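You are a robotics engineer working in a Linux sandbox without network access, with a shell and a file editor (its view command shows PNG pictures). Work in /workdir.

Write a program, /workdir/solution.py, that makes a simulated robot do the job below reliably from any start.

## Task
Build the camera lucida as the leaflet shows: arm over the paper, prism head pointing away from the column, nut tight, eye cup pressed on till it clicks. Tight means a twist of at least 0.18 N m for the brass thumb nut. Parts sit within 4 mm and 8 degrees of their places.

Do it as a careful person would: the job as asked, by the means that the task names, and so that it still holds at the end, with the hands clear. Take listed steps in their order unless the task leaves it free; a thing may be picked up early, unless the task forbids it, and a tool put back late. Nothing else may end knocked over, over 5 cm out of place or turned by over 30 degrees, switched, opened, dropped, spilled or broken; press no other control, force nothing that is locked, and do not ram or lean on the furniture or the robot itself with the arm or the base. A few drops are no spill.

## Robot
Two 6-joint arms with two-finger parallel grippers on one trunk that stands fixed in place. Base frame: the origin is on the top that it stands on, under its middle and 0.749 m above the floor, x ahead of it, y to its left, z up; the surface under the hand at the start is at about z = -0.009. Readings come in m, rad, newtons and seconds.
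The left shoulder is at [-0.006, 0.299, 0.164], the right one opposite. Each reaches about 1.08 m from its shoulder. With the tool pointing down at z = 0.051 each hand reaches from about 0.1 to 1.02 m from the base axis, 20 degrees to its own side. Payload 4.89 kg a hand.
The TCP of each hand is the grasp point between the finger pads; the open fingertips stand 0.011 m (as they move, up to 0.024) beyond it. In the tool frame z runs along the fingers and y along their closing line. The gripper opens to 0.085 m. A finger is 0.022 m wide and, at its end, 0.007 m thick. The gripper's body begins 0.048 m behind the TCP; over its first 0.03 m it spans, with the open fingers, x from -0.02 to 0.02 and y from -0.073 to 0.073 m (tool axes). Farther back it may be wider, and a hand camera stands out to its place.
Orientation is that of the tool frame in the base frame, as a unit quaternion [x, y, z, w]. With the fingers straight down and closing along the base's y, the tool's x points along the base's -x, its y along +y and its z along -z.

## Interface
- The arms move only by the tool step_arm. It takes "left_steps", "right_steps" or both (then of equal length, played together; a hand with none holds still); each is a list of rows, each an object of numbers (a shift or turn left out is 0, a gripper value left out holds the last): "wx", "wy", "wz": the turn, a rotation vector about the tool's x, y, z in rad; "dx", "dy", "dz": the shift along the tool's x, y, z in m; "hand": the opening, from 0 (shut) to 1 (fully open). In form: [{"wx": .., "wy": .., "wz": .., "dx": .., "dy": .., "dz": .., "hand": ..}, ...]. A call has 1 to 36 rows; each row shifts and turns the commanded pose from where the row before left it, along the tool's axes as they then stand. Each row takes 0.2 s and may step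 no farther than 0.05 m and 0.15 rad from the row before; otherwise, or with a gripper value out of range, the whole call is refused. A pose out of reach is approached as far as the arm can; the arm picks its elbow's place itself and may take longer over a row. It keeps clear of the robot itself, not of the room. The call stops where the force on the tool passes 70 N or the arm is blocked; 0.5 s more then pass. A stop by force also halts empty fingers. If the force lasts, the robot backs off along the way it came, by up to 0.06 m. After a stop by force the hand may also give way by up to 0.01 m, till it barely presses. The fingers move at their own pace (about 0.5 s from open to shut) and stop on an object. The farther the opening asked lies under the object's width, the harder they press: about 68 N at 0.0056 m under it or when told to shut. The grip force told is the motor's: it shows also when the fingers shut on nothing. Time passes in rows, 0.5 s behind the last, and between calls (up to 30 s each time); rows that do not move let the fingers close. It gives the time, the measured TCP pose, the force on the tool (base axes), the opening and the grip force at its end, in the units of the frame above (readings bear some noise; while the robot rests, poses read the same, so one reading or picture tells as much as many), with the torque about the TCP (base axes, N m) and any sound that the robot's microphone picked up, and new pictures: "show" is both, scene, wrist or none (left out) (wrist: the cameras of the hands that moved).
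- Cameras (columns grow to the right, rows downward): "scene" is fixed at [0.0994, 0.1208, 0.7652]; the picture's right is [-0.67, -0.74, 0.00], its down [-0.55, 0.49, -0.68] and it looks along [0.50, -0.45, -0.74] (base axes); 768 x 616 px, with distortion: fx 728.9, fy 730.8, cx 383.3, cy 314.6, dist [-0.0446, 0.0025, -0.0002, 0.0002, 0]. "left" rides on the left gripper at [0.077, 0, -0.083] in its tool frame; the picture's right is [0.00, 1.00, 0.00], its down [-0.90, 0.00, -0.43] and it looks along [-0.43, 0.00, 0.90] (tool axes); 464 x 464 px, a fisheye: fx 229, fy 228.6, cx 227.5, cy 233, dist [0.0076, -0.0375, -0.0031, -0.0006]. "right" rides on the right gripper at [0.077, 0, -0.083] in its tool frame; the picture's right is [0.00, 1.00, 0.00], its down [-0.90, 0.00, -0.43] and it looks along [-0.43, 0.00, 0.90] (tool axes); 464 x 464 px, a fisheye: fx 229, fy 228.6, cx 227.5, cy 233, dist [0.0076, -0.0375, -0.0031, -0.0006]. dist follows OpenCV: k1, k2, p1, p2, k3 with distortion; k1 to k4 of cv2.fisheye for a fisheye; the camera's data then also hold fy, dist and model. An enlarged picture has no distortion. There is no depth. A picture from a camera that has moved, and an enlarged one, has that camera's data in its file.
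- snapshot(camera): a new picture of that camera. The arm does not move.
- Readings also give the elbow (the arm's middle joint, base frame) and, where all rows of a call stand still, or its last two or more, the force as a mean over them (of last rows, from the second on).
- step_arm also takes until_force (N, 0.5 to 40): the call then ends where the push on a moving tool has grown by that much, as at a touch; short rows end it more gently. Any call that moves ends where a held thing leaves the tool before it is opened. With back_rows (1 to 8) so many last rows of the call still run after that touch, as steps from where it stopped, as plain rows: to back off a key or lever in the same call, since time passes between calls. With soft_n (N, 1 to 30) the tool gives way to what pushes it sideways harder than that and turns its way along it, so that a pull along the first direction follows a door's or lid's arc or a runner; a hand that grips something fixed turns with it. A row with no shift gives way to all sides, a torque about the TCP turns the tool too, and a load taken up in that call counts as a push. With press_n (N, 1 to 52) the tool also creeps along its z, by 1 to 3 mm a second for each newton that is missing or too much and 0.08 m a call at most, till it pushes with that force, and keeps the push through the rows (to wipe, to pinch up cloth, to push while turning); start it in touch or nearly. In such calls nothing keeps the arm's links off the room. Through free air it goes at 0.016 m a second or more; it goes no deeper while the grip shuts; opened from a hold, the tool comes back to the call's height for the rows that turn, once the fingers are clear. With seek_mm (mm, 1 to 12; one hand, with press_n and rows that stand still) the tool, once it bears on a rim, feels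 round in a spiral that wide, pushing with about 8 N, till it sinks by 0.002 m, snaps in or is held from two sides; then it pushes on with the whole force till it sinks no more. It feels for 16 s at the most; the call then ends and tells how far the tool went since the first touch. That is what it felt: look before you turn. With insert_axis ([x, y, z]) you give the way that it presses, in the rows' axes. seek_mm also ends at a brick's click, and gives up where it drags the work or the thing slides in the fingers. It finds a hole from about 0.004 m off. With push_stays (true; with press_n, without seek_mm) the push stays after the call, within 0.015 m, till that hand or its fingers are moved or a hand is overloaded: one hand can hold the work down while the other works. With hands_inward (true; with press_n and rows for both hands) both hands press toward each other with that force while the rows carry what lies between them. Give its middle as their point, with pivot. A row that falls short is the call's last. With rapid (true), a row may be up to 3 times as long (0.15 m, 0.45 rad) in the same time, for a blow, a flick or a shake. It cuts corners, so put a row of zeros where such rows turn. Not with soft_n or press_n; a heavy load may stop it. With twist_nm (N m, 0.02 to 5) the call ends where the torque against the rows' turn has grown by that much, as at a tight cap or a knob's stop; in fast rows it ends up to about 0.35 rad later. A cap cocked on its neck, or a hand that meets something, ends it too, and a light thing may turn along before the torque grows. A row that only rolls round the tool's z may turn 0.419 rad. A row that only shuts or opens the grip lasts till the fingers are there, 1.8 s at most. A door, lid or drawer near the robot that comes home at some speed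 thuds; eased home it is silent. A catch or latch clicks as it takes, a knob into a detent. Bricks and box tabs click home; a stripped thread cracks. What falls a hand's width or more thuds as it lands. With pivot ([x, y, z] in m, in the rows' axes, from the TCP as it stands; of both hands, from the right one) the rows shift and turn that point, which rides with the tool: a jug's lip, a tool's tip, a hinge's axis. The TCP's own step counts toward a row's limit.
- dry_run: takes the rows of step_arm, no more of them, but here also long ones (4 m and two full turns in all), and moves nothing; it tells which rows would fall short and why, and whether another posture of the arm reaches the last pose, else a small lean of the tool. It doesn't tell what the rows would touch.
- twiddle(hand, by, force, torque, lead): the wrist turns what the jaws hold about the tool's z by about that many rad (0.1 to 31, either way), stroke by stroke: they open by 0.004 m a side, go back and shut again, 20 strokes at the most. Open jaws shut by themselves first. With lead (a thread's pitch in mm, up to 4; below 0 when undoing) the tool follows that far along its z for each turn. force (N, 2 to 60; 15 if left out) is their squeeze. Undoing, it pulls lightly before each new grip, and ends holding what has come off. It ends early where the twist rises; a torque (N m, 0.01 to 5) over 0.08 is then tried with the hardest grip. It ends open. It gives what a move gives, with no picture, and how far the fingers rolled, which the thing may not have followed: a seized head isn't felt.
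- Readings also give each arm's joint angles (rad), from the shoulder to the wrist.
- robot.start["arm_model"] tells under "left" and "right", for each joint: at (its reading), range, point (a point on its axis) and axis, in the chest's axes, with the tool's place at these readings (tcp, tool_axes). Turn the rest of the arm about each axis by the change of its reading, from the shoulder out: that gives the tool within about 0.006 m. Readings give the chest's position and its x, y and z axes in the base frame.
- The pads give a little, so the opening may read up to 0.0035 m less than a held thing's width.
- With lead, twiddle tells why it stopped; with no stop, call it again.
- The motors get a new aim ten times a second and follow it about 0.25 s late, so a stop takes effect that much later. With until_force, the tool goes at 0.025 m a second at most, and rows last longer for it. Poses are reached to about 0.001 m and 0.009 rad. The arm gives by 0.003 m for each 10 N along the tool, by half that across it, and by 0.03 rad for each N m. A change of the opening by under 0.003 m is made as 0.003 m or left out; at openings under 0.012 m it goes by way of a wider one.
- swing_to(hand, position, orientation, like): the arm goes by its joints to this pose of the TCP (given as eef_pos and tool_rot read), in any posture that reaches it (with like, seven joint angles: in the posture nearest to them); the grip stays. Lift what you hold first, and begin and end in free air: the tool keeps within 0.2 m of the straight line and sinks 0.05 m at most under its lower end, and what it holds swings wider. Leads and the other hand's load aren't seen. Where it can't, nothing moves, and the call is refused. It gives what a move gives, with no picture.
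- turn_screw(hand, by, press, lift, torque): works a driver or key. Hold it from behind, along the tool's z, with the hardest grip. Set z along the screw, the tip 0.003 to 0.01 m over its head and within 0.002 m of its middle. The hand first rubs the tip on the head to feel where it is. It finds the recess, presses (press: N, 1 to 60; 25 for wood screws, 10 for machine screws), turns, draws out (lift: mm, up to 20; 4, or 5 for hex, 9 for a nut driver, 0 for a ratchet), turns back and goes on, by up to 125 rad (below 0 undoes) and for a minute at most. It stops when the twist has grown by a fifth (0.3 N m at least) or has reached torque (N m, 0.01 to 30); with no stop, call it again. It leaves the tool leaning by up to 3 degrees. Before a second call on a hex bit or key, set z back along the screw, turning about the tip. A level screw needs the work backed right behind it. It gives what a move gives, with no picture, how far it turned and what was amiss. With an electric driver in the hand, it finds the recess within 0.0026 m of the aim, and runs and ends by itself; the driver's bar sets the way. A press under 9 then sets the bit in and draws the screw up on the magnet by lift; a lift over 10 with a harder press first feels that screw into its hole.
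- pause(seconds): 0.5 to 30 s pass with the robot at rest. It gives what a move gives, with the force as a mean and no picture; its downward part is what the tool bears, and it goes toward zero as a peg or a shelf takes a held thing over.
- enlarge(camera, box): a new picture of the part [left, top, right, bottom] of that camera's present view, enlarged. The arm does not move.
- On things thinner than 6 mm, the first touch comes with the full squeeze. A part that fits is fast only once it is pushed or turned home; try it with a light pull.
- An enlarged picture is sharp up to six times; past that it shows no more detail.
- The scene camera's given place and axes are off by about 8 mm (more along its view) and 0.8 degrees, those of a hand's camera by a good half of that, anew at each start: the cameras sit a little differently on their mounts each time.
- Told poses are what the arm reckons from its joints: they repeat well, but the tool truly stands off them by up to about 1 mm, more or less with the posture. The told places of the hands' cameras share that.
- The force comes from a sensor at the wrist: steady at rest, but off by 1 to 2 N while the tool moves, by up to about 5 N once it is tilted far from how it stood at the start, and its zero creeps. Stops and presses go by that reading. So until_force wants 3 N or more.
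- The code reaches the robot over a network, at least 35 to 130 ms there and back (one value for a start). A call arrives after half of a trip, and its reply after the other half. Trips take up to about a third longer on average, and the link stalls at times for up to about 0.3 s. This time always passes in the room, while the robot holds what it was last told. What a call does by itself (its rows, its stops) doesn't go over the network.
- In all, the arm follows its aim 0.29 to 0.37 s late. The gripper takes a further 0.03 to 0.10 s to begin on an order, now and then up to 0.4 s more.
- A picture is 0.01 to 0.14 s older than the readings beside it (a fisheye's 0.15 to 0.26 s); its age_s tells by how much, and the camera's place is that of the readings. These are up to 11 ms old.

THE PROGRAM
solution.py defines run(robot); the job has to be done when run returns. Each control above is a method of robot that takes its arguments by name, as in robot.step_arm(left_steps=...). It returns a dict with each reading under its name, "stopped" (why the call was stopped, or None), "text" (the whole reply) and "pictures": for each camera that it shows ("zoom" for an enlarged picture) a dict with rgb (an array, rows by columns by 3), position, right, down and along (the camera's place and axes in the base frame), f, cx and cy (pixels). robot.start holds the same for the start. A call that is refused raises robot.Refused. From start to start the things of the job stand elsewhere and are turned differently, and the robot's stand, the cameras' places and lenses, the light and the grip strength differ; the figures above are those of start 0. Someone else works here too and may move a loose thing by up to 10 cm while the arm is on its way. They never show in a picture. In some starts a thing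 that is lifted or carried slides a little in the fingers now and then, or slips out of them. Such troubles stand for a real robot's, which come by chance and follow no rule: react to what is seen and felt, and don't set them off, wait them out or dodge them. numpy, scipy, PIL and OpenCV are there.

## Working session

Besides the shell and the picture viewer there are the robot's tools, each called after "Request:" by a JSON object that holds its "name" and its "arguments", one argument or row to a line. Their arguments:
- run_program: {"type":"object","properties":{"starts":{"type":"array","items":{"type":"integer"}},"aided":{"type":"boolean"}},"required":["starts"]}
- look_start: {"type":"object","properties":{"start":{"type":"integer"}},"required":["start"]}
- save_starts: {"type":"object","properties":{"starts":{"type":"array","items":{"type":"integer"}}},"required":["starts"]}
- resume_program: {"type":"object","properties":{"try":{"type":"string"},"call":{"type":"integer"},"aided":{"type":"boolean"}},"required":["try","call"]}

Start 0 reads:
time_s: 0.0
left_eef_pos: [0.5608, -0.0068, 0.3038]
left_tool_rot: [0.0, 1.0, 0.0, 0.0]
left_contact_force: [0.0, 0.0, 0.0]
left_wrist_torque: [0.0, 0.0, 0.0]
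left_gripper_width: 0.0853
left_grip_force: 0.1
left_joint angles: [0.501, 0.368, 0.0, 1.241, 1.607, 1.571, 0.501]
left_elbow: [0.1911, 0.3408, 0.5609]
right_eef_pos: [0.5399, -0.5627, 0.3191]
right_tool_rot: [0.0, 1.0, -0.001, 0.001]
right_contact_force: [0.0, 0.0, 0.0]
right_wrist_torque: [0.0, 0.0, 0.0]
right_gripper_width: 0.0853
right_grip_force: 0.0
right_joint angles: [-0.56, -0.021, 0.0, 1.663, 1.644, 1.571, -0.56]
right_elbow: [0.0559, -0.4092, 0.5892]
chest position: [0.0001, -0.0001, 0.1639]
chest axes: [[1.0, 0.0, 0.0], [0.0, 1.0, 0.0], [0.0, 0.0, 1.0]]
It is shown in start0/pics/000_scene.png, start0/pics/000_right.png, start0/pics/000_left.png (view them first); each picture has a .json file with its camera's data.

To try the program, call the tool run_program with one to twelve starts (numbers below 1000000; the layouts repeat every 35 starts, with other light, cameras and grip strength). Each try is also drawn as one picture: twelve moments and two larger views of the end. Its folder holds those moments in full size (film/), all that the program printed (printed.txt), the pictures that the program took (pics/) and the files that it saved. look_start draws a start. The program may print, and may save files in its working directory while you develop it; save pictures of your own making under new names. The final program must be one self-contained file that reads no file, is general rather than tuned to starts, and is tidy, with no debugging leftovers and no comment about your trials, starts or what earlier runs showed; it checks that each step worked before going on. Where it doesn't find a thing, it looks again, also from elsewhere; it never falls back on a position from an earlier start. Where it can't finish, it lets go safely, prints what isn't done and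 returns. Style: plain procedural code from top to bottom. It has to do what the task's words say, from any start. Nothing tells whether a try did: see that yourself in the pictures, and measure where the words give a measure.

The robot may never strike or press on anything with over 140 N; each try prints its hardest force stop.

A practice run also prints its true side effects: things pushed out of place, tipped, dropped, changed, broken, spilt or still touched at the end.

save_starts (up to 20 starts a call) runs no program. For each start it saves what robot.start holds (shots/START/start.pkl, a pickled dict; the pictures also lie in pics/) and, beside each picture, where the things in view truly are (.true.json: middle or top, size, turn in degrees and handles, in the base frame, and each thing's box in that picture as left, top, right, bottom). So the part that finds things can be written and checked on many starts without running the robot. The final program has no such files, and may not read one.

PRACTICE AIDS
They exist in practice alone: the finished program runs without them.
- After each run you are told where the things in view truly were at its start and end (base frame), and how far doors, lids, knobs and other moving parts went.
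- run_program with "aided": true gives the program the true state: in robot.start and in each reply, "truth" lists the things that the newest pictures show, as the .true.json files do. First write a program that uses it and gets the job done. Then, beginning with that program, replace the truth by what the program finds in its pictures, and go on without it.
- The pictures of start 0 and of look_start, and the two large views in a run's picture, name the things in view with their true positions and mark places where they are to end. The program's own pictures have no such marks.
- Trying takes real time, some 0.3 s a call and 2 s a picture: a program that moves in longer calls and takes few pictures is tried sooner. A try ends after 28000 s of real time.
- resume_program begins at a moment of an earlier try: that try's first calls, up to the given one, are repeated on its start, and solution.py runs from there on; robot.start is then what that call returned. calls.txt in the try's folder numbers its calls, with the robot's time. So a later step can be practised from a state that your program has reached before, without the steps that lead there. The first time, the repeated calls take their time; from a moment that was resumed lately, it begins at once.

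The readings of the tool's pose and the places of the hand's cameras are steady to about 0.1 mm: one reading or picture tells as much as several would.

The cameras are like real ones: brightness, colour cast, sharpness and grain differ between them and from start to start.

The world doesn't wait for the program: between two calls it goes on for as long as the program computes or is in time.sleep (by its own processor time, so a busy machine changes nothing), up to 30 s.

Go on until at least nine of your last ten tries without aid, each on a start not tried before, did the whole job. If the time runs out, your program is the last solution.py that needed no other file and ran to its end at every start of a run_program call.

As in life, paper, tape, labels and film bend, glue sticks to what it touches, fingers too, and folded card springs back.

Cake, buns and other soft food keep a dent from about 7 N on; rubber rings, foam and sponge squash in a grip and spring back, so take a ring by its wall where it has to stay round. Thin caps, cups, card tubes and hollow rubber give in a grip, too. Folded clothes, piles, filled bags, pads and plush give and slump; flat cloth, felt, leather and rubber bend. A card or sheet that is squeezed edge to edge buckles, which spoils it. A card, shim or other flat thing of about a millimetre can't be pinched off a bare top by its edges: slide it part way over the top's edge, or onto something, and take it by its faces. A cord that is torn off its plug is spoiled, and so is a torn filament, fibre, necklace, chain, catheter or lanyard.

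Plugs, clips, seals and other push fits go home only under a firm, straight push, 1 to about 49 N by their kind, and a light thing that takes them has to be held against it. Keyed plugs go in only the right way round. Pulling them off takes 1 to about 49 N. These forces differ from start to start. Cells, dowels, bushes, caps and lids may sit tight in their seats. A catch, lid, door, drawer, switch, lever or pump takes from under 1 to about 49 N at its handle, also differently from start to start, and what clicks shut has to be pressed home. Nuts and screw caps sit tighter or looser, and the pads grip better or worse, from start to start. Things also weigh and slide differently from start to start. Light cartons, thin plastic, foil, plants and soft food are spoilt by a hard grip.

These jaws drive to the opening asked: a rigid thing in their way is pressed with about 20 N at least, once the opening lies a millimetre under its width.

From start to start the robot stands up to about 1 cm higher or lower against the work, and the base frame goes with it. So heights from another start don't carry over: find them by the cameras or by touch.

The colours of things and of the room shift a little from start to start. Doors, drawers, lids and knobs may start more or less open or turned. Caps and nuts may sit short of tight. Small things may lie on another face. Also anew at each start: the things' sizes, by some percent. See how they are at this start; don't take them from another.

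```bash
cd /workdir; ls -R . | head -50; cat start0/pics/*.json
```

```text
.:
pics
start0

./pics:

./start0:
pics

./start0/pics:
000_left.json
000_left.png
000_right.json
000_right.png
000_scene.json
000_scene.png
{"position": [0.4838, -0.0062, 0.3872], "right": [-0.001, 1.0, -0.0013], "down": [0.9032, 0.0014, 0.4291], "along": [0.4291, -0.0007, -0.9032], "f": 229.0, "cx": 227.5, "cy": 233.0, "fy": 228.6, "dist": [0.0076, -0.0375, -0.0031, -0.0006], "model": "fisheye", "age_s": 0.187}{"position": [0.4636, -0.5628, 0.4022], "right": [-0.0011, 1.0, -0.0028], "down": [0.9027, 0.0022, 0.4304], "along": [0.4304, -0.002, -0.9027], "f": 229.0, "cx": 227.5, "cy": 233.0, "fy": 228.6, "dist": [0.0076, -0.0375, -0.0031, -0.0006], "model": "fisheye", "age_s": 0.179}{"position": [0.0994, 0.1208, 0.7652], "right": [-0.6703, -0.7421, 0.0], "down": [-0.5473, 0.4943, -0.6754], "along": [0.5012, -0.4527, -0.7375], "f": 728.9, "cx": 383.3, "cy": 314.6, "fy": 730.8, "dist": [-0.0446, 0.0025, -0.0002, 0.0002, 0], "model": "radial", "age_s": 0.054}
```

View /workdir/start0/pics/000_scene.png

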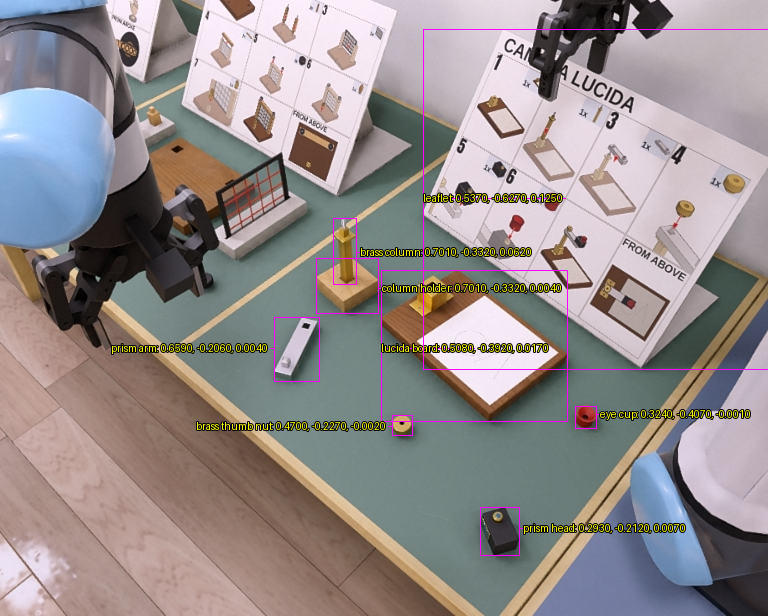

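View /workdir/start0/pics/000_right.png

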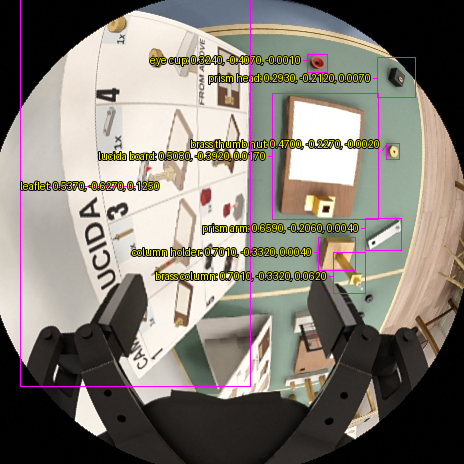

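View /workdir/start0/pics/000_left.png

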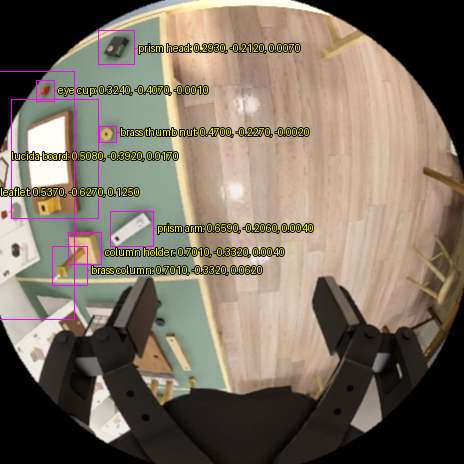

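Request:
{"name": "save_starts", "arguments": {
  "starts": [0,1,2,3,4,5,6,7,8,9,10,11,12,13,14,15,16,17,18,19]
}}

```text
shots/0: start.pkl, pics/000_scene.true.json, pics/000_right.true.json, pics/000_left.true.json
shots/1: start.pkl, pics/000_scene.true.json, pics/000_right.true.json, pics/000_left.true.json
shots/2: start.pkl, pics/000_scene.true.json, pics/000_right.true.json, pics/000_left.true.json
shots/3: start.pkl, pics/000_scene.true.json, pics/000_right.true.json, pics/000_left.true.json
shots/4: start.pkl, pics/000_scene.true.json, pics/000_right.true.json, pics/000_left.true.json
shots/5: start.pkl, pics/000_scene.true.json, pics/000_right.true.json, pics/000_left.true.json
shots/6: start.pkl, pics/000_scene.true.json, pics/000_right.true.json, pics/000_left.true.json
shots/7: start.pkl, pics/000_scene.true.json, pics/000_right.true.json, pics/000_left.true.json
shots/8: start.pkl, pics/000_scene.true.json, pics/000_right.true.json, pics/000_left.true.json
shots/9: start.pkl, pics/000_scene.true.json, pics/000_right.true.json, pics/000_left.true.json
shots/10: start.pkl, pics/000_scene.true.json, pics/000_right.true.json, pics/000_left.true.json
shots/11: start.pkl, pics/000_scene.true.json, pics/000_right.true.json, pics/000_left.true.json
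shots/12: start.pkl, pics/000_scene.true.json, pics/000_right.true.json, pics/000_left.true.json
shots/13: start.pkl, pics/000_scene.true.json, pics/000_right.true.json, pics/000_left.true.json
shots/14: start.pkl, pics/000_scene.true.json, pics/000_right.true.json, pics/000_left.true.json
shots/15: start.pkl, pics/000_scene.true.json, pics/000_right.true.json, pics/000_left.true.json
shots/16: start.pkl, pics/000_scene.true.json, pics/000_right.true.json, pics/000_left.true.json
shots/17: start.pkl, pics/000_scene.true.json, pics/000_right.true.json, pics/000_left.true.json
shots/18: start.pkl, pics/000_scene.true.json, pics/000_right.true.json, pics/000_left.true.json
shots/19: start.pkl, pics/000_scene.true.json, pics/000_right.true.json, pics/000_left.true.json
```

```bash
cd /workdir; nproc; free -g; python3 -c "import cv2,scipy,numpy;print(cv2.__version__,scipy.__version__,numpy.__version__)"; pip list 2>/dev/null | head -80; ls -R shots/0 pics | head -30; cat shots/0/pics/*scene.true.json
```

```text
2
               total        used        free      shared  buff/cache   available
Mem:               3           0           3           0           0           3
Swap:              0           0           0
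4.12.0 1.16.1 2.3.5
pics:

shots/0:
pics
start.pkl

shots/0/pics:
000_left.json
000_left.png
000_left.true.json
000_right.json
000_right.png
000_right.true.json
000_scene.json
000_scene.png
000_scene.true.json
{"time_s": 0.0, "things": [{"name": "lucida board", "centre": [0.508, -0.392, 0.017], "size": [0.214, 0.149, 0.052], "yaw": 178.0, "tilt": 0, "foot_top_z": [-0.009, 0.043], "box": [381, 270, 567, 421]}, {"name": "brass column", "centre": [0.701, -0.332, 0.062], "size": [0.022, 0.022, 0.132], "yaw": 179.0, "tilt": 0, "foot_top_z": [-0.004, 0.128], "box": [333, 218, 356, 284]}, {"name": "prism arm", "centre": [0.659, -0.206, 0.004], "size": [0.099, 0.024, 0.027], "yaw": 121.0, "tilt": 0, "foot_top_z": [-0.009, 0.018], "box": [274, 317, 319, 381]}, {"name": "prism head", "centre": [0.293, -0.212, 0.007], "size": [0.041, 0.028, 0.033], "yaw": -25.0, "tilt": 0, "foot_top_z": [-0.009, 0.023], "box": [480, 507, 519, 555]}, {"name": "brass thumb nut", "centre": [0.47, -0.227, -0.002], "size": [0.024, 0.024, 0.015], "yaw": -43.0, "tilt": 0, "foot_top_z": [-0.009, 0.006], "box": [392, 415, 412, 435]}, {"name": "eye cup", "centre": [0.324, -0.407, -0.001], "size": [0.024, 0.024, 0.016], "yaw": 43.0, "tilt": 0, "foot_top_z": [-0.009, 0.007], "box": [575, 406, 596, 428]}, {"name": "leaflet", "centre": [0.537, -0.627, 0.125], "size": [0.425, 0.195, 0.268], "yaw": 180.0, "tilt": 0, "foot_top_z": [-0.009, 0.259], "box": [423, 29, 773, 369]}, {"name": "column holder", "centre": [0.701, -0.332, 0.004], "size": [0.065, 0.065, 0.026], "yaw": 179.0, "tilt": 0, "foot_top_z": [-0.009, 0.017], "box": [316, 258, 378, 313]}]}
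```

Request:
{"name": "save_starts", "arguments": {
  "starts": [20,21,22,23,24,25,26,27,28,29,30,31,32,33,34,35,36,37,38,39]
}}

```text
shots/20: start.pkl, pics/000_scene.true.json, pics/000_right.true.json, pics/000_left.true.json
shots/21: start.pkl, pics/000_scene.true.json, pics/000_right.true.json, pics/000_left.true.json
shots/22: start.pkl, pics/000_scene.true.json, pics/000_right.true.json, pics/000_left.true.json
shots/23: start.pkl, pics/000_scene.true.json, pics/000_right.true.json, pics/000_left.true.json
shots/24: start.pkl, pics/000_scene.true.json, pics/000_right.true.json, pics/000_left.true.json
shots/25: start.pkl, pics/000_scene.true.json, pics/000_right.true.json, pics/000_left.true.json
shots/26: start.pkl, pics/000_scene.true.json, pics/000_right.true.json, pics/000_left.true.json
shots/27: start.pkl, pics/000_scene.true.json, pics/000_right.true.json, pics/000_left.true.json
shots/28: start.pkl, pics/000_scene.true.json, pics/000_right.true.json, pics/000_left.true.json
shots/29: start.pkl, pics/000_scene.true.json, pics/000_right.true.json, pics/000_left.true.json
shots/30: start.pkl, pics/000_scene.true.json, pics/000_right.true.json, pics/000_left.true.json
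shots/31: start.pkl, pics/000_scene.true.json, pics/000_right.true.json, pics/000_left.true.json
shots/32: start.pkl, pics/000_scene.true.json, pics/000_right.true.json, pics/000_left.true.json
shots/33: start.pkl, pics/000_scene.true.json, pics/000_right.true.json, pics/000_left.true.json
shots/34: start.pkl, pics/000_scene.true.json, pics/000_right.true.json, pics/000_left.true.json
shots/35: start.pkl, pics/000_scene.true.json, pics/000_right.true.json, pics/000_left.true.json
start 36: the simulator could not run this start; take another
shots/37: start.pkl, pics/000_scene.true.json, pics/000_right.true.json, pics/000_left.true.json
shots/38: start.pkl, pics/000_scene.true.json, pics/000_right.true.json, pics/000_left.true.json
shots/39: start.pkl, pics/000_scene.true.json, pics/000_right.true.json, pics/000_left.true.json
```

```bash
cd /workdir; cat > tab.py <<'E'
import json,pickle,sys,numpy as np
for s in range(40):
    try: d=pickle.load(open(f'shots/{s}/start.pkl','rb'))
    except Exception as e: print(e); continue
    T={}
    for c in ['scene','left','right']:
        for t in json.load(open(f'shots/{s}/pics/000_{c}.true.json'))['things']: T[t['name']]=t
    print(s,d['left_eef_pos'],d['right_eef_pos'],d['pictures']['scene']['position'],d['pictures']['scene']['along'])
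    for n,t in T.items(): print('    ',n,t['centre'],t['size'],t['yaw'],t['tilt'],t['foot_top_z'])
print({k:(v if k!='pictures' else 0) for k,v in d.items()})
E
python3 tab.py > tab.txt; head -130 tab.txt; tail -1 tab.txt
```

```text
0 [0.5608, -0.0068, 0.3038] [0.5399, -0.5627, 0.3191] [0.0994 0.1208 0.7652] [ 0.5012 -0.4527 -0.7375]
     lucida board [0.508, -0.392, 0.017] [0.214, 0.149, 0.052] 178.0 0 [-0.009, 0.043]
     brass column [0.701, -0.332, 0.062] [0.022, 0.022, 0.132] 179.0 0 [-0.004, 0.128]
     prism arm [0.659, -0.206, 0.004] [0.099, 0.024, 0.027] 121.0 0 [-0.009, 0.018]
     prism head [0.293, -0.212, 0.007] [0.041, 0.028, 0.033] -25.0 0 [-0.009, 0.023]
     brass thumb nut [0.47, -0.227, -0.002] [0.024, 0.024, 0.015] -43.0 0 [-0.009, 0.006]
     eye cup [0.324, -0.407, -0.001] [0.024, 0.024, 0.016] 43.0 0 [-0.009, 0.007]
     leaflet [0.537, -0.627, 0.125] [0.425, 0.195, 0.268] 180.0 0 [-0.009, 0.259]
     column holder [0.701, -0.332, 0.004] [0.065, 0.065, 0.026] 179.0 0 [-0.009, 0.017]
1 [0.3838, -0.0586, 0.3057] [0.205, -0.7865, 0.3011] [ 1.1711 -0.3411  0.6702] [-0.8121 -0.0398 -0.5822]
     lucida board [0.457, -0.489, 0.021] [0.225, 0.157, 0.055] 176.0 0 [-0.006, 0.048]
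     brass column [0.663, -0.578, 0.069] [0.023, 0.023, 0.139] 147.0 0 [0.0, 0.138]
     prism arm [0.614, -0.347, 0.008] [0.105, 0.025, 0.028] -103.0 0 [-0.006, 0.022]
     prism head [0.252, -0.262, 0.011] [0.043, 0.029, 0.034] -152.0 0 [-0.006, 0.028]
     brass thumb nut [0.243, -0.561, 0.001] [0.025, 0.025, 0.016] -179.0 0 [-0.006, 0.009]
     eye cup [0.504, -0.35, 0.002] [0.025, 0.025, 0.017] -72.0 0 [-0.006, 0.01]
     leaflet [0.451, -0.75, 0.124] [0.412, 0.189, 0.261] 174.0 0 [-0.006, 0.254]
2 [0.4719, -0.0515, 0.2709] [0.2041, -0.7977, 0.2897] [ 0.9805 -0.0465  0.8388] [-0.6133 -0.3533 -0.7064]
     lucida board [0.464, -0.479, 0.023] [0.226, 0.157, 0.055] 169.0 0 [-0.004, 0.051]
     brass column [0.651, -0.563, 0.071] [0.024, 0.024, 0.14] -171.0 0 [0.001, 0.141]
     prism arm [0.544, -0.267, 0.01] [0.105, 0.026, 0.029] 55.0 0 [-0.004, 0.024]
     prism head [0.306, -0.397, 0.013] [0.043, 0.03, 0.034] 105.0 0 [-0.004, 0.03]
     brass thumb nut [0.641, -0.392, 0.003] [0.026, 0.026, 0.016] -161.0 0 [-0.004, 0.011]
     eye cup [0.291, -0.472, 0.004] [0.026, 0.026, 0.017] 107.0 0 [-0.004, 0.012]
     leaflet [0.464, -0.731, 0.13] [0.427, 0.196, 0.269] -180.0 0 [-0.004, 0.265]
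3 [0.3881, -0.0104, 0.3403] [0.4037, -0.4686, 0.2891] [0.9846 0.1266 0.7847] [-0.579  -0.3884 -0.7168]
     lucida board [0.566, -0.324, 0.02] [0.218, 0.151, 0.053] 17.0 0 [-0.007, 0.046]
     brass column [0.763, -0.289, 0.066] [0.023, 0.023, 0.134] -178.0 0 [-0.001, 0.133]
     prism arm [0.541, -0.125, 0.007] [0.101, 0.025, 0.027] -122.0 0 [-0.007, 0.02]
     prism head [0.388, -0.346, 0.01] [0.042, 0.028, 0.033] 42.0 0 [-0.007, 0.026]
     brass thumb nut [0.399, -0.423, 0.001] [0.025, 0.025, 0.015] -54.0 0 [-0.007, 0.008]
     eye cup [0.364, -0.255, 0.001] [0.025, 0.025, 0.016] 76.0 0 [-0.007, 0.009]
     leaflet [0.592, -0.547, 0.134] [0.446, 0.205, 0.282] -170.0 0 [-0.007, 0.275]
4 [0.5607, -0.0044, 0.3105] [0.4527, -0.6168, 0.2718] [ 1.1485 -0.0871  1.1228] [-0.5509 -0.192  -0.8122]
     lucida board [0.414, -0.398, 0.018] [0.226, 0.157, 0.055] -17.0 0 [-0.009, 0.046]
     brass column [0.68, -0.554, 0.066] [0.024, 0.024, 0.139] 168.0 0 [-0.003, 0.136]
     prism arm [0.733, -0.412, 0.005] [0.105, 0.026, 0.028] -110.0 0 [-0.009, 0.019]
     prism head [0.257, -0.247, 0.008] [0.043, 0.029, 0.034] -90.0 0 [-0.009, 0.025]
     brass thumb nut [0.244, -0.359, -0.002] [0.026, 0.026, 0.016] 40.0 0 [-0.009, 0.006]
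     eye cup [0.269, -0.307, -0.001] [0.026, 0.026, 0.017] -152.0 0 [-0.009, 0.007]
     leaflet [0.377, -0.704, 0.128] [0.436, 0.2, 0.276] 166.0 0 [-0.009, 0.266]
     column holder [0.68, -0.554, 0.004] [0.069, 0.069, 0.027] 168.0 0 [-0.009, 0.018]
     grid pane [0.829, -0.528, 0.046] [0.127, 0.003, 0.103] -99.0 2 [-0.006, 0.097]
5 [0.5521, -0.0987, 0.2635] [0.4951, -0.5113, 0.2573] [ 0.9985 -0.0874  0.7121] [-0.6171 -0.3449 -0.7073]
     lucida board [0.47, -0.448, 0.018] [0.216, 0.15, 0.053] 174.0 0 [-0.008, 0.044]
     brass column [0.664, -0.481, 0.064] [0.023, 0.023, 0.133] 157.0 0 [-0.003, 0.131]
     prism arm [0.62, -0.331, 0.005] [0.1, 0.024, 0.027] 12.0 0 [-0.008, 0.019]
     prism head [0.509, -0.324, 0.008] [0.041, 0.028, 0.033] 88.0 0 [-0.008, 0.025]
     brass thumb nut [0.627, -0.403, -0.001] [0.024, 0.024, 0.015] 18.0 0 [-0.008, 0.007]
     eye cup [0.25, -0.338, 0.0] [0.024, 0.024, 0.016] 24.0 0 [-0.008, 0.008]
     leaflet [0.414, -0.695, 0.119] [0.401, 0.184, 0.254] 163.0 0 [-0.008, 0.245]
     column holder [0.664, -0.481, 0.005] [0.066, 0.066, 0.026] 157.0 0 [-0.008, 0.018]
     grid pane [0.844, -0.51, 0.053] [0.141, 0.003, 0.114] -100.0 2 [-0.004, 0.11]
     pane holder [0.842, -0.509, 0.004] [0.063, 0.165, 0.025] 170.0 0 [-0.008, 0.017]
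     black thumb nut [0.831, -0.366, -0.001] [0.024, 0.024, 0.015] 170.0 0 [-0.008, 0.007]
6 [0.385, -0.0501, 0.3349] [0.4824, -0.5025, 0.2995] [1.1304 0.1032 0.9729] [-0.5924 -0.3605 -0.7204]
     lucida board [0.304, -0.37, 0.021] [0.218, 0.152, 0.053] 94.0 0 [-0.005, 0.048]
     brass column [0.546, -0.398, 0.068] [0.023, 0.023, 0.135] -162.0 0 [0.0, 0.135]
     prism arm [0.66, -0.325, 0.008] [0.101, 0.025, 0.027] 132.0 0 [-0.005, 0.022]
     prism head [0.556, -0.291, 0.011] [0.042, 0.028, 0.033] 139.0 0 [-0.005, 0.028]
     brass thumb nut [0.443, -0.418, 0.002] [0.025, 0.025, 0.015] -29.0 0 [-0.005, 0.01]
     eye cup [0.185, -0.333, 0.003] [0.025, 0.025, 0.016] 34.0 0 [-0.005, 0.011]
     leaflet [0.429, -0.696, 0.136] [0.446, 0.205, 0.282] -176.0 0 [-0.005, 0.277]
     column holder [0.546, -0.398, 0.008] [0.066, 0.066, 0.027] -162.0 0 [-0.005, 0.021]
     grid pane [0.784, -0.451, 0.049] [0.125, 0.003, 0.101] -92.0 2 [-0.002, 0.1]
     pane holder [0.783, -0.451, 0.006] [0.056, 0.146, 0.022] 178.0 0 [-0.005, 0.017]
     black thumb nut [0.753, -0.309, 0.002] [0.025, 0.025, 0.015] 178.0 0 [-0.005, 0.01]
7 [0.5608, 0.0188, 0.3328] [0.5537, -0.5854, 0.3147] [0.9917 0.3518 0.6426] [-0.5276 -0.6029 -0.5985]
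     lucida board [0.582, -0.329, 0.024] [0.227, 0.158, 0.055] -166.0 0 [-0.004, 0.051]
     brass column [0.773, -0.23, 0.072] [0.024, 0.024, 0.14] -168.0 0 [0.002, 0.142]
     prism arm [0.778, -0.103, 0.01] [0.106, 0.026, 0.029] -97.0 0 [-0.004, 0.025]
     prism head [0.315, -0.166, 0.013] [0.043, 0.03, 0.035] 29.0 0 [-0.004, 0.031]
     brass thumb nut [0.551, -0.163, 0.004] [0.026, 0.026, 0.016] -29.0 0 [-0.004, 0.012]
     eye cup [0.629, -0.151, 0.005] [0.026, 0.026, 0.017] -111.0 0 [-0.004, 0.013]
     leaflet [0.539, -0.547, 0.12] [0.391, 0.179, 0.247] -169.0 0 [-0.004, 0.243]
8 [0.4725, -0.0431, 0.2464] [0.5347, -0.5766, 0.2799] [1.1408 0.0445 0.5402] [-0.7893 -0.3544 -0.5014]
     lucida board [0.565, -0.353, 0.018] [0.224, 0.156, 0.055] -168.0 0 [-0.009, 0.045]
     brass column [0.766, -0.26, 0.066] [0.023, 0.023, 0.138] 168.0 0 [-0.003, 0.135]
     prism arm [0.566, -0.195, 0.005] [0.104, 0.025, 0.028] 171.0 0 [-0.009, 0.019]
     prism head [0.417, -0.17, 0.008] [0.043, 0.029, 0.034] 109.0 0 [-0.009, 0.025]
     brass thumb nut [0.32, -0.361, -0.001] [0.025, 0.025, 0.016] -123.0 0 [-0.009, 0.006]
     eye cup [0.357, -0.123, -0.001] [0.025, 0.025, 0.017] -4.0 0 [-0.009, 0.007]
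     leaflet [0.595, -0.58, 0.129] [0.439, 0.201, 0.277] -167.0 0 [-0.009, 0.268]
     column holder [0.766, -0.26, 0.004] [0.068, 0.068, 0.027] 168.0 0 [-0.009, 0.018]
9 [0.3854, -0.0477, 0.3171] [0.2043, -0.7953, 0.3359] [ 1.1025 -0.3876  0.7619] [-0.7294 -0.0198 -0.6838]
     lucida board [0.385, -0.522, 0.018] [0.212, 0.148, 0.052] -17.0 0 [-0.008, 0.044]
     brass column [0.554, -0.615, 0.063] [0.022, 0.022, 0.131] -166.0 0 [-0.002, 0.129]
     prism arm [0.642, -0.354, 0.006] [0.099, 0.024, 0.027] 168.0 0 [-0.008, 0.019]
     prism head [0.198, -0.446, 0.008] [0.041, 0.028, 0.032] -72.0 0 [-0.008, 0.025]
     brass thumb nut [0.444, -0.383, 0.0] [0.024, 0.024, 0.015] 97.0 0 [-0.008, 0.007]
     eye cup [0.519, -0.388, 0.0] [0.024, 0.024, 0.016] 68.0 0 [-0.008, 0.008]
     leaflet [0.377, -0.79, 0.136] [0.455, 0.209, 0.287] 158.0 0 [-0.008, 0.28]
10 [0.4747, -0.0051, 0.2971] [0.4285, -0.4756, 0.3261] [1.3459 0.2617 0.9025] [-0.6671 -0.3897 -0.6348]
     lucida board [0.582, -0.32, 0.026] [0.219, 0.152, 0.053] -83.0 0 [0.0, 0.053]
     brass column [0.746, -0.352, 0.073] [0.023, 0.023, 0.135] 161.0 0 [0.006, 0.141]
     prism arm [0.757, -0.177, 0.014] [0.102, 0.025, 0.028] -155.0 0 [0.0, 0.027]
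     prism head [0.338, -0.237, 0.016] [0.042, 0.029, 0.033] 52.0 0 [0.0, 0.033]
     brass thumb nut [0.609, -0.143, 0.007] [0.025, 0.025, 0.015] 175.0 0 [0.0, 0.015]
     eye cup [0.438, -0.264, 0.008] [0.025, 0.025, 0.016] 95.0 0 [0.0, 0.016]
     leaflet [0.55, -0.565, 0.139] [0.442, 0.202, 0.279] -176.0 0 [0.0, 0.279]
11 [0.4736, -0.0379, 0.2573] [0.42, -0.4247, 0.26] [1.2319 0.0263 0.6122] [-0.7786 -0.2731 -0.5649]
     lucida board [0.529, -0.33, 0.024] [0.214, 0.149, 0.052] -162.0 0 [-0.003, 0.05]
     brass column [0.699, -0.238, 0.069] [0.022, 0.022, 0.132] -149.0 0 [0.003, 0.135]
     prism arm [0.646, -0.13, 0.011] [0.1, 0.024, 0.027] -110.0 0 [-0.003, 0.024]
     prism head [0.553, -0.174, 0.014] [0.041, 0.028, 0.033] 68.0 0 [-0.003, 0.03]
     brass thumb nut [0.805, -0.29, 0.005] [0.024, 0.024, 0.015] 73.0 0 [-0.003, 0.012]
     eye cup [0.481, -0.162, 0.005] [0.024, 0.024, 0.016] 175.0 0 [-0.003, 0.013]
     leaflet [0.661, -0.56, 0.13] [0.421, 0.193, 0.266] -176.0 0 [-0.003, 0.263]
     column holder [0.699, -0.238, 0.01] [0.065, 0.065, 0.026] -149.0 0 [-0.003, 0.024]
12 [0.4734, -0.0257, 0.269] [0.5078, -0.5782, 0.3276] [ 0.9657 -0.1879  0.8279] [-0.5628 -0.1884 -0.8049]
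     lucida board [0.457, -0.449, 0.018] [0.218, 0.151, 0.053] 170.0 0 [-0.009, 0.044]
     brass column [0.645, -0.531, 0.064] [0.023, 0.023, 0.134] 167.0 0 [-0.003, 0.131]
     prism arm [0.598, -0.288, 0.005] [0.101, 0.025, 0.027] 109.0 0 [-0.009, 0.019]
     prism head [0.215, -0.35, 0.008] [0.042, 0.028, 0.033] 43.0 0 [-0.009, 0.024]
     brass thumb nut [0.321, -0.245, -0.001] [0.025, 0.025, 0.015] -118.0 0 [-0.009, 0.006]
     eye cup [0.439, -0.324, -0.001] [0.025, 0.025, 0.016] -21.0 0 [-0.009, 0.007]
     leaflet [0.454, -0.717, 0.132] [0.447, 0.205, 0.282] 166.0 0 [-0.009, 0.273]
     column holder [0.645, -0.531, 0.004] [0.066, 0.066, 0.027] 167.0 0 [-0.009, 0.018]
     grid pane [0.823, -0.496, 0.046] [0.127, 0.003, 0.103] -96.0 2 [-0.005, 0.098]
13 [0.47, -0.0676, 0.2573] [0.4408, -0.4825, 0.2622] [0.9759 0.166  0.7448] [-0.5388 -0.4224 -0.7289]
     lucida board [0.513, -0.343, 0.022] [0.218, 0.152, 0.053] -171.0 0 [-0.005, 0.048]
     brass column [0.728, -0.27, 0.068] [0.023, 0.023, 0.135] -179.0 0 [0.001, 0.135]
     prism arm [0.701, -0.162, 0.009] [0.101, 0.025, 0.027] -29.0 0 [-0.005, 0.023]
     prism head [0.298, -0.274, 0.012] [0.042, 0.028, 0.033] 115.0 0 [-0.005, 0.028]
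     brass thumb nut [0.283, -0.186, 0.003] [0.025, 0.025, 0.015] -47.0 0 [-0.005, 0.01]
     eye cup [0.473, -0.182, 0.003] [0.025, 0.025, 0.016] -74.0 0 [-0.005, 0.011]
     leaflet [0.594, -0.565, 0.128] [0.422, 0.193, 0.267] -179.0 0 [-0.005, 0.262]
     column holder [0.728, -0.27, 0.008] [0.066, 0.066, 0.027] -179.0 0 [-0.005, 0.022]
     black thumb nut [0.832, -0.137, 0.003] [0.025, 0.025, 0.015] -173.0 0 [-0.005, 0.01]
14 [0.4733, -0.0369, 0.2742] [0.4119, -0.4843, 0.2994] [1.2747 0.1144 1.0351] [-0.613  -0.3442 -0.7112]
{'stopped': None, 'text': 'time_s: 0.0\nleft_eef_pos: [0.3849, -0.0516, 0.2995]\nleft_tool_rot: [0.0, 1.0, 0.0, 0.0]\nleft_contact_force: [0.0, 0.0, 0.0]\nleft_wrist_torque: [0.0, 0.0, 0.0]\nleft_gripper_width: 0.0853\nleft_grip_force: 0.1\nleft_joint angles: [0.731, 0.159, 0.0, 1.52, 1.679, 1.571, 0.731]\nleft_elbow: [0.1048, 0.3701, 0.584]\nright_eef_pos: [0.3091, -0.7755, 0.3531]\nright_tool_rot: [0.0, 1.0, 0.0, 0.0]\nright_contact_force: [0.0, 0.0, 0.0]\nright_wrist_torque: [0.0, 0.0, 0.0]\nright_gripper_width: 0.0853\nright_grip_force: 0.0\nright_joint angles: [-1.272, -0.187, 0.0, 1.723, 1.536, 1.571, -1.272]\nright_elbow: [0.044, -0.342, 0.5818]\nchest position: [0.0001, 0.0001, 0.1641]\nchest axes: [[1.0, 0.0, 0.0], [0.0, 1.0, 0.0], [0.0, 0.0, 1.0]]', 'time_s': 0.0, 'left_eef_pos': [0.3849, -0.0516, 0.2995], 'left_tool_rot': [0.0, 1.0, 0.0, 0.0], 'left_contact_force': [0.0, 0.0, 0.0], 'left_wrist_torque': [0.0, 0.0, 0.0], 'left_gripper_width': 0.0853, 'left_grip_force': 0.1, 'left_joint angles': [0.731, 0.159, 0.0, 1.52, 1.679, 1.571, 0.731], 'left_elbow': [0.1048, 0.3701, 0.584], 'right_eef_pos': [0.3091, -0.7755, 0.3531], 'right_tool_rot': [0.0, 1.0, 0.0, 0.0], 'right_contact_force': [0.0, 0.0, 0.0], 'right_wrist_torque': [0.0, 0.0, 0.0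], 'right_gripper_width': 0.0853, 'right_grip_force': 0.0, 'right_joint angles': [-1.272, -0.187, 0.0, 1.723, 1.536, 1.571, -1.272], 'right_elbow': [0.044, -0.342, 0.5818], 'chest position': [0.0001, 0.0001, 0.1641], 'chest axes': [[1.0, 0.0, 0.0], [0.0, 1.0, 0.0], [0.0, 0.0, 1.0]], 'pictures': 0, 'arm_model': {'left': {'at': [0.73129, 0.1583, 0.0, 1.51983, 1.67813, 1.57062, 0.73147], 'range': [[-2.96706, 2.96706], [-1.65806, 1.95477], [0.0, 0.0], [0.03491, 2.86234], [-1.15192, 4.76475], [-2.96706, 2.96706], [-3.05433, 3.05433]], 'point': [[0.06, 0.42, 0.0], [-0.0322, 0.3173, 0.0], [-0.0322, 0.3173, 0.0], [0.1052, 0.37, 0.4197], [0.3953, 0.1098, 0.3777], [0.3105, 0.0152, 0.3777], [0.3849, -0.0515, 0.2777]], 'axis': [[0.0, 0.0, -1.0], [0.6678, 0.7444, 0.0], [0.0, 0.0, 0.0], [0.6678, 0.7444, 0.0], [-0.6678, -0.7444, 0.0], [0.7444, -0.6678, -0.0001], [0.0002, 0.0001, 1.0]], 'slides': [False, False, False, False, False, False, False], 'tcp': [0.3849, -0.0515, 0.1356], 'tool_axes': [[-1.0, -0.0002, 0.0002], [-0.0002, 1.0, -0.0001], [-0.0002, -0.0001, -1.0]]}, 'right': {'at': [-1.27322, -0.1871, 0.0, 1.72316, 1.53659, 1.57149, -1.27287], 'range': [[-2.96706, 2.96706], [-1.65806, 1.95477], [0.0, 0.0], [0.03491, 2.86234], [-1.15192, 4.76475], [-2.96706, 2.96706], [-3.05433, 3.05433]], 'point': [[0.06, -0.42, 0.0], [0.1919, -0.3795, 0.0], [0.1919, -0.3795, 0.0], [0.0435, -0.3424, 0.4176], [0.1584, -0.7169, 0.4313], [0.2798, -0.6797, 0.4313], [0.3091, -0.7753, 0.3313]], 'axis': [[0.0, 0.0, 1.0], [0.956, 0.2932, 0.0], [0.0, 0.0, 0.0], [0.956, 0.2932, 0.0], [-0.956, -0.2932, 0.0], [-0.2932, 0.956, -0.0005], [-0.0005, -0.0007, -1.0]], 'slides': [False, False, False, False, False, False, False], 'tcp': [0.309, -0.7754, 0.1893], 'tool_axes': [[-1.0, 0.0003, 0.0005], [0.0003, 1.0, -0.0007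], [-0.0005, -0.0007, -1.0]]}}}
```

```bash
cd /workdir; cat > mont.py <<'E'
import sys,cv2,numpy as np
def mont(files,out,cols=3,w=640):
    ims=[]
    for f in files:
        im=cv2.imread(f) if isinstance(f,str) else f
        im=cv2.resize(im,(w,int(im.shape[0]*w/im.shape[1])),interpolation=cv2.INTER_AREA if w<im.shape[1] else cv2.INTER_CUBIC)
        if isinstance(f,str): cv2.putText(im,f[-28:],(5,15),0,0.5,(0,255,255),1)
        ims.append(im)
    h=max(i.shape[0] for i in ims)
    rows=(len(ims)+cols-1)//cols
    M=np.zeros((rows*h,cols*w,3),np.uint8)
    for k,i in enumerate(ims): M[k//cols*h:k//cols*h+i.shape[0],k%cols*w:k%cols*w+w]=i
    cv2.imwrite(out,M)
if __name__=='__main__': mont(sys.argv[4:],sys.argv[1],int(sys.argv[2]),int(sys.argv[3]))
E
python3 mont.py m1.png 3 640 shots/{1,2,3,4,5,6,7,8,9}/pics/000_scene.png
python3 mont.py m2.png 3 640 shots/{10,11,12,13,14,15,16,17,18}/pics/000_scene.png
grep -E "^[0-9]|board|leaflet|brass column" tab.txt | tail -105 | cut -c1-130
```

```text
     leaflet [0.454, -0.717, 0.132] [0.447, 0.205, 0.282] 166.0 0 [-0.009, 0.273]
13 [0.47, -0.0676, 0.2573] [0.4408, -0.4825, 0.2622] [0.9759 0.166  0.7448] [-0.5388 -0.4224 -0.7289]
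     lucida board [0.513, -0.343, 0.022] [0.218, 0.152, 0.053] -171.0 0 [-0.005, 0.048]
     brass column [0.728, -0.27, 0.068] [0.023, 0.023, 0.135] -179.0 0 [0.001, 0.135]
     leaflet [0.594, -0.565, 0.128] [0.422, 0.193, 0.267] -179.0 0 [-0.005, 0.262]
14 [0.4733, -0.0369, 0.2742] [0.4119, -0.4843, 0.2994] [1.2747 0.1144 1.0351] [-0.613  -0.3442 -0.7112]
     lucida board [0.476, -0.392, 0.024] [0.222, 0.154, 0.054] 15.0 0 [-0.003, 0.051]
     brass column [0.721, -0.472, 0.072] [0.023, 0.023, 0.137] 168.0 0 [0.003, 0.14]
     leaflet [0.569, -0.679, 0.137] [0.442, 0.203, 0.279] 170.0 0 [-0.003, 0.277]
15 [0.4746, -0.0079, 0.2957] [0.3846, -0.4716, 0.286] [1.0086 0.264  1.1313] [-0.4037 -0.4563 -0.793 ]
     lucida board [0.473, -0.432, 0.019] [0.214, 0.149, 0.052] 179.0 0 [-0.007, 0.045]
     brass column [0.64, -0.515, 0.065] [0.022, 0.022, 0.132] -163.0 0 [-0.001, 0.131]
     leaflet [0.503, -0.695, 0.12] [0.4, 0.184, 0.253] -173.0 0 [-0.007, 0.246]
16 [0.4717, -0.0519, 0.2419] [0.204, -0.7935, 0.2746] [ 0.9712 -0.4295  0.8858] [-0.5937  0.03   -0.8041]
     lucida board [0.416, -0.545, 0.017] [0.216, 0.15, 0.053] 169.0 0 [-0.01, 0.043]
     brass column [0.631, -0.545, 0.063] [0.023, 0.023, 0.133] 155.0 0 [-0.004, 0.129]
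     leaflet [0.355, -0.778, 0.128] [0.435, 0.2, 0.275] 165.0 0 [-0.01, 0.265]
17 [0.5534, -0.0925, 0.2541] [0.3846, -0.5136, 0.2749] [0.0318 0.0354 0.6947] [ 0.6406 -0.3633 -0.6765]
     lucida board [0.482, -0.398, 0.025] [0.215, 0.15, 0.052] 0.0 0 [-0.001, 0.052]
     brass column [0.774, -0.361, 0.071] [0.022, 0.022, 0.133] -168.0 0 [0.005, 0.138]
     leaflet [0.6, -0.633, 0.141] [0.45, 0.206, 0.284] -169.0 0 [-0.001, 0.283]
18 [0.6155, 0.012, 0.253] [0.3458, -0.4424, 0.2399] [-0.0775  0.1142  0.597 ] [ 0.7541 -0.3721 -0.5413]
     lucida board [0.551, -0.324, 0.022] [0.22, 0.153, 0.054] -162.0 0 [-0.005, 0.048]
     brass column [0.758, -0.242, 0.069] [0.023, 0.023, 0.136] 176.0 0 [0.0, 0.137]
     leaflet [0.566, -0.58, 0.134] [0.44, 0.202, 0.278] -178.0 0 [-0.005, 0.273]
19 [0.4723, -0.0456, 0.2571] [0.453, -0.627, 0.267] [ 1.0826 -0.0032  0.6646] [-0.7007 -0.3195 -0.638 ]
     lucida board [0.454, -0.378, 0.023] [0.228, 0.159, 0.056] 159.0 0 [-0.005, 0.051]
     brass column [0.657, -0.442, 0.072] [0.024, 0.024, 0.141] 174.0 0 [0.001, 0.142]
     leaflet [0.478, -0.679, 0.121] [0.397, 0.182, 0.251] 175.0 0 [-0.005, 0.246]
20 [0.4374, 0.4385, 0.2846] [0.4769, -0.6338, 0.3387] [1.3395 0.2279 1.1955] [-0.635  -0.21   -0.7435]
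     lucida board [0.473, -0.278, 0.021] [0.215, 0.149, 0.052] 30.0 0 [-0.005, 0.047]
     brass column [0.785, -0.321, 0.067] [0.022, 0.022, 0.133] -164.0 0 [0.0, 0.133]
     leaflet [0.615, -0.568, 0.128] [0.421, 0.193, 0.266] 178.0 0 [-0.005, 0.261]
21 [0.3868, -0.0337, 0.3423] [0.5124, -0.5652, 0.3314] [1.3388 0.246  0.7367] [-0.7354 -0.4735 -0.4847]
     lucida board [0.48, -0.46, 0.023] [0.215, 0.149, 0.052] -170.0 0 [-0.003, 0.049]
     brass column [0.69, -0.461, 0.069] [0.022, 0.022, 0.133] -177.0 0 [0.003, 0.135]
     leaflet [0.479, -0.724, 0.13] [0.421, 0.193, 0.266] 178.0 0 [-0.003, 0.263]
22 [0.4678, -0.0824, 0.3195] [0.5002, -0.534, 0.3273] [0.0016 0.1543 0.6998] [ 0.5794 -0.493  -0.649 ]
     lucida board [0.463, -0.454, 0.022] [0.216, 0.15, 0.053] -5.0 0 [-0.005, 0.048]
     brass column [0.64, -0.432, 0.068] [0.023, 0.023, 0.133] 169.0 0 [0.001, 0.134]
     leaflet [0.524, -0.685, 0.129] [0.423, 0.194, 0.267] 179.0 0 [-0.005, 0.262]
23 [0.3859, -0.0445, 0.3428] [0.5473, -0.5846, 0.3288] [1.1508 0.0619 0.6226] [-0.7507 -0.3446 -0.5636]
     lucida board [0.508, -0.417, 0.019] [0.217, 0.151, 0.053] 178.0 0 [-0.007, 0.046]
     brass column [0.697, -0.453, 0.065] [0.023, 0.023, 0.134] 166.0 0 [-0.002, 0.132]
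     leaflet [0.488, -0.648, 0.122] [0.411, 0.188, 0.259] -173.0 0 [-0.007, 0.252]
24 [0.3849, -0.052, 0.3199] [0.3159, -0.7888, 0.2765] [1.1461 0.0752 1.1223] [-0.5654 -0.333  -0.7546]
     lucida board [0.474, -0.443, 0.02] [0.216, 0.15, 0.053] 168.0 0 [-0.006, 0.047]
     brass column [0.662, -0.514, 0.066] [0.023, 0.023, 0.133] 177.0 0 [0.0, 0.133]
     leaflet [0.502, -0.661, 0.126] [0.419, 0.192, 0.265] 178.0 0 [-0.006, 0.259]
25 [0.3825, -0.0671, 0.2892] [0.4175, -0.4427, 0.2582] [1.2457 0.596  1.3208] [-0.4692 -0.5134 -0.7185]
     lucida board [0.522, -0.376, 0.025] [0.222, 0.154, 0.054] 178.0 0 [-0.002, 0.052]
     brass column [0.728, -0.308, 0.072] [0.023, 0.023, 0.137] 178.0 0 [0.003, 0.14]
     leaflet [0.63, -0.591, 0.13] [0.42, 0.192, 0.265] -172.0 0 [-0.002, 0.263]
26 [0.3847, -0.0552, 0.3262] [0.4558, -0.5331, 0.2454] [0.8699 0.0364 0.8221] [-0.4781 -0.3755 -0.794 ]
     lucida board [0.446, -0.303, 0.019] [0.213, 0.148, 0.052] 173.0 0 [-0.007, 0.045]
     brass column [0.626, -0.378, 0.064] [0.022, 0.022, 0.131] -176.0 0 [-0.002, 0.13]
     leaflet [0.444, -0.606, 0.117] [0.392, 0.18, 0.248] -177.0 0 [-0.007, 0.241]
27 [0.598, -0.0078, 0.2707] [0.2044, -0.7954, 0.2805] [ 1.205  -0.1937  1.0903] [-0.6634 -0.1273 -0.7374]
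     lucida board [0.377, -0.363, 0.021] [0.22, 0.153, 0.054] 111.0 0 [-0.006, 0.047]
     brass column [0.605, -0.429, 0.068] [0.023, 0.023, 0.136] 144.0 0 [-0.001, 0.136]
     leaflet [0.38, -0.707, 0.126] [0.418, 0.192, 0.264] 165.0 0 [-0.006, 0.258]
28 [0.4695, -0.067, 0.2529] [0.4469, -0.6031, 0.2478] [1.342  0.1129 0.8239] [-0.7421 -0.3562 -0.5679]
     lucida board [0.41, -0.4, 0.024] [0.217, 0.151, 0.053] -161.0 0 [-0.003, 0.05]
     brass column [0.7, -0.276, 0.07] [0.023, 0.023, 0.134] -168.0 0 [0.003, 0.137]
     leaflet [0.597, -0.632, 0.132] [0.425, 0.195, 0.269] -173.0 0 [-0.003, 0.266]
29 [0.4734, -0.0348, 0.3001] [0.3963, -0.5451, 0.2954] [0.9548 0.1386 0.6697] [-0.623  -0.4676 -0.6271]
     lucida board [0.453, -0.436, 0.024] [0.222, 0.154, 0.054] -178.0 0 [-0.003, 0.051]
     brass column [0.637, -0.425, 0.071] [0.023, 0.023, 0.137] -175.0 0 [0.002, 0.139]
     leaflet [0.47, -0.66, 0.129] [0.42, 0.192, 0.265] 180.0 0 [-0.003, 0.262]
30 [0.3865, -0.0415, 0.3477] [0.2054, -0.7889, 0.3194] [1.142  0.0078 0.6222] [-0.7611 -0.3586 -0.5405]
     lucida board [0.444, -0.471, 0.024] [0.222, 0.154, 0.054] 175.0 0 [-0.003, 0.051]
     brass column [0.613, -0.567, 0.071] [0.023, 0.023, 0.137] 178.0 0 [0.003, 0.14]
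     leaflet [0.404, -0.715, 0.124] [0.403, 0.185, 0.254] 171.0 0 [-0.003, 0.252]
31 [0.467, -0.0833, 0.3359] [0.4974, -0.5692, 0.2913] [0.9444 0.0417 0.7887] [-0.5168 -0.362  -0.7758]
     lucida board [0.521, -0.373, 0.023] [0.222, 0.155, 0.054] -178.0 0 [-0.004, 0.05]
     brass column [0.73, -0.332, 0.071] [0.023, 0.023, 0.137] -168.0 0 [0.002, 0.139]
     leaflet [0.494, -0.613, 0.129] [0.42, 0.193, 0.265] 177.0 0 [-0.004, 0.262]
32 [0.4721, -0.042, 0.2707] [0.3934, -0.524, 0.2821] [ 0.9175 -0.0327  0.7828] [-0.5692 -0.2762 -0.7744]
     lucida board [0.432, -0.356, 0.02] [0.214, 0.149, 0.052] 169.0 0 [-0.006, 0.046]
     brass column [0.616, -0.419, 0.066] [0.022, 0.022, 0.132] -159.0 0 [0.0, 0.132]
     leaflet [0.53, -0.585, 0.118] [0.391, 0.179, 0.247] -173.0 0 [-0.006, 0.241]
33 [0.4735, -0.0392, 0.2472] [0.3759, -0.5482, 0.3406] [-0.0851  0.1417  0.5808] [ 0.6973 -0.4679 -0.543 ]
     lucida board [0.485, -0.394, 0.021] [0.214, 0.149, 0.052] -174.0 0 [-0.005, 0.047]
     brass column [0.657, -0.455, 0.067] [0.022, 0.022, 0.132] -173.0 0 [0.001, 0.133]
     leaflet [0.511, -0.654, 0.13] [0.428, 0.196, 0.27] -177.0 0 [-0.005, 0.265]
34 [0.6492, 0.0415, 0.2546] [0.549, -0.5043, 0.2797] [0.0466 0.0122 0.8326] [ 0.5216 -0.2126 -0.8263]
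     lucida board [0.587, -0.244, 0.02] [0.228, 0.158, 0.055] -74.0 0 [-0.008, 0.047]
     brass column [0.811, -0.279, 0.068] [0.024, 0.024, 0.14] 164.0 0 [-0.002, 0.138]
     leaflet [0.593, -0.551, 0.124] [0.417, 0.191, 0.264] -156.0 0 [-0.008, 0.256]
35 [0.3849, -0.0526, 0.3097] [0.5132, -0.6226, 0.3229] [ 0.8993 -0.0255  0.8483] [-0.4633 -0.2962 -0.8353]
     lucida board [0.508, -0.392, 0.017] [0.214, 0.149, 0.052] 178.0 0 [-0.009, 0.043]
     brass column [0.701, -0.332, 0.062] [0.022, 0.022, 0.132] 179.0 0 [-0.004, 0.128]
     leaflet [0.537, -0.627, 0.125] [0.425, 0.195, 0.268] 180.0 0 [-0.009, 0.259]
37 [0.3864, -0.0357, 0.3469] [0.2049, -0.7914, 0.3253] [ 0.9546 -0.0768  0.8846] [-0.6055 -0.3014 -0.7366]
     lucida board [0.464, -0.479, 0.023] [0.226, 0.157, 0.055] 169.0 0 [-0.004, 0.051]
     brass column [0.651, -0.563, 0.071] [0.024, 0.024, 0.14] -171.0 0 [0.001, 0.141]
     leaflet [0.464, -0.731, 0.13] [0.427, 0.196, 0.269] -180.0 0 [-0.004, 0.265]
38 [0.4745, -0.0291, 0.2614] [0.4018, -0.4373, 0.3324] [0.9431 0.3376 0.6561] [-0.5175 -0.6476 -0.5593]
     lucida board [0.566, -0.324, 0.02] [0.218, 0.151, 0.053] 17.0 0 [-0.007, 0.046]
     brass column [0.763, -0.289, 0.066] [0.023, 0.023, 0.134] -178.0 0 [-0.001, 0.133]
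     leaflet [0.592, -0.547, 0.134] [0.446, 0.205, 0.282] -170.0 0 [-0.007, 0.275]
39 [0.3849, -0.0516, 0.2995] [0.3091, -0.7755, 0.3531] [ 1.0596 -0.1025  0.7154] [-0.7017 -0.2653 -0.6613]
     lucida board [0.414, -0.398, 0.018] [0.226, 0.157, 0.055] -17.0 0 [-0.009, 0.046]
     brass column [0.68, -0.554, 0.066] [0.024, 0.024, 0.139] 168.0 0 [-0.003, 0.136]
     leaflet [0.377, -0.704, 0.128] [0.436, 0.2, 0.276] 166.0 0 [-0.009, 0.266]
```

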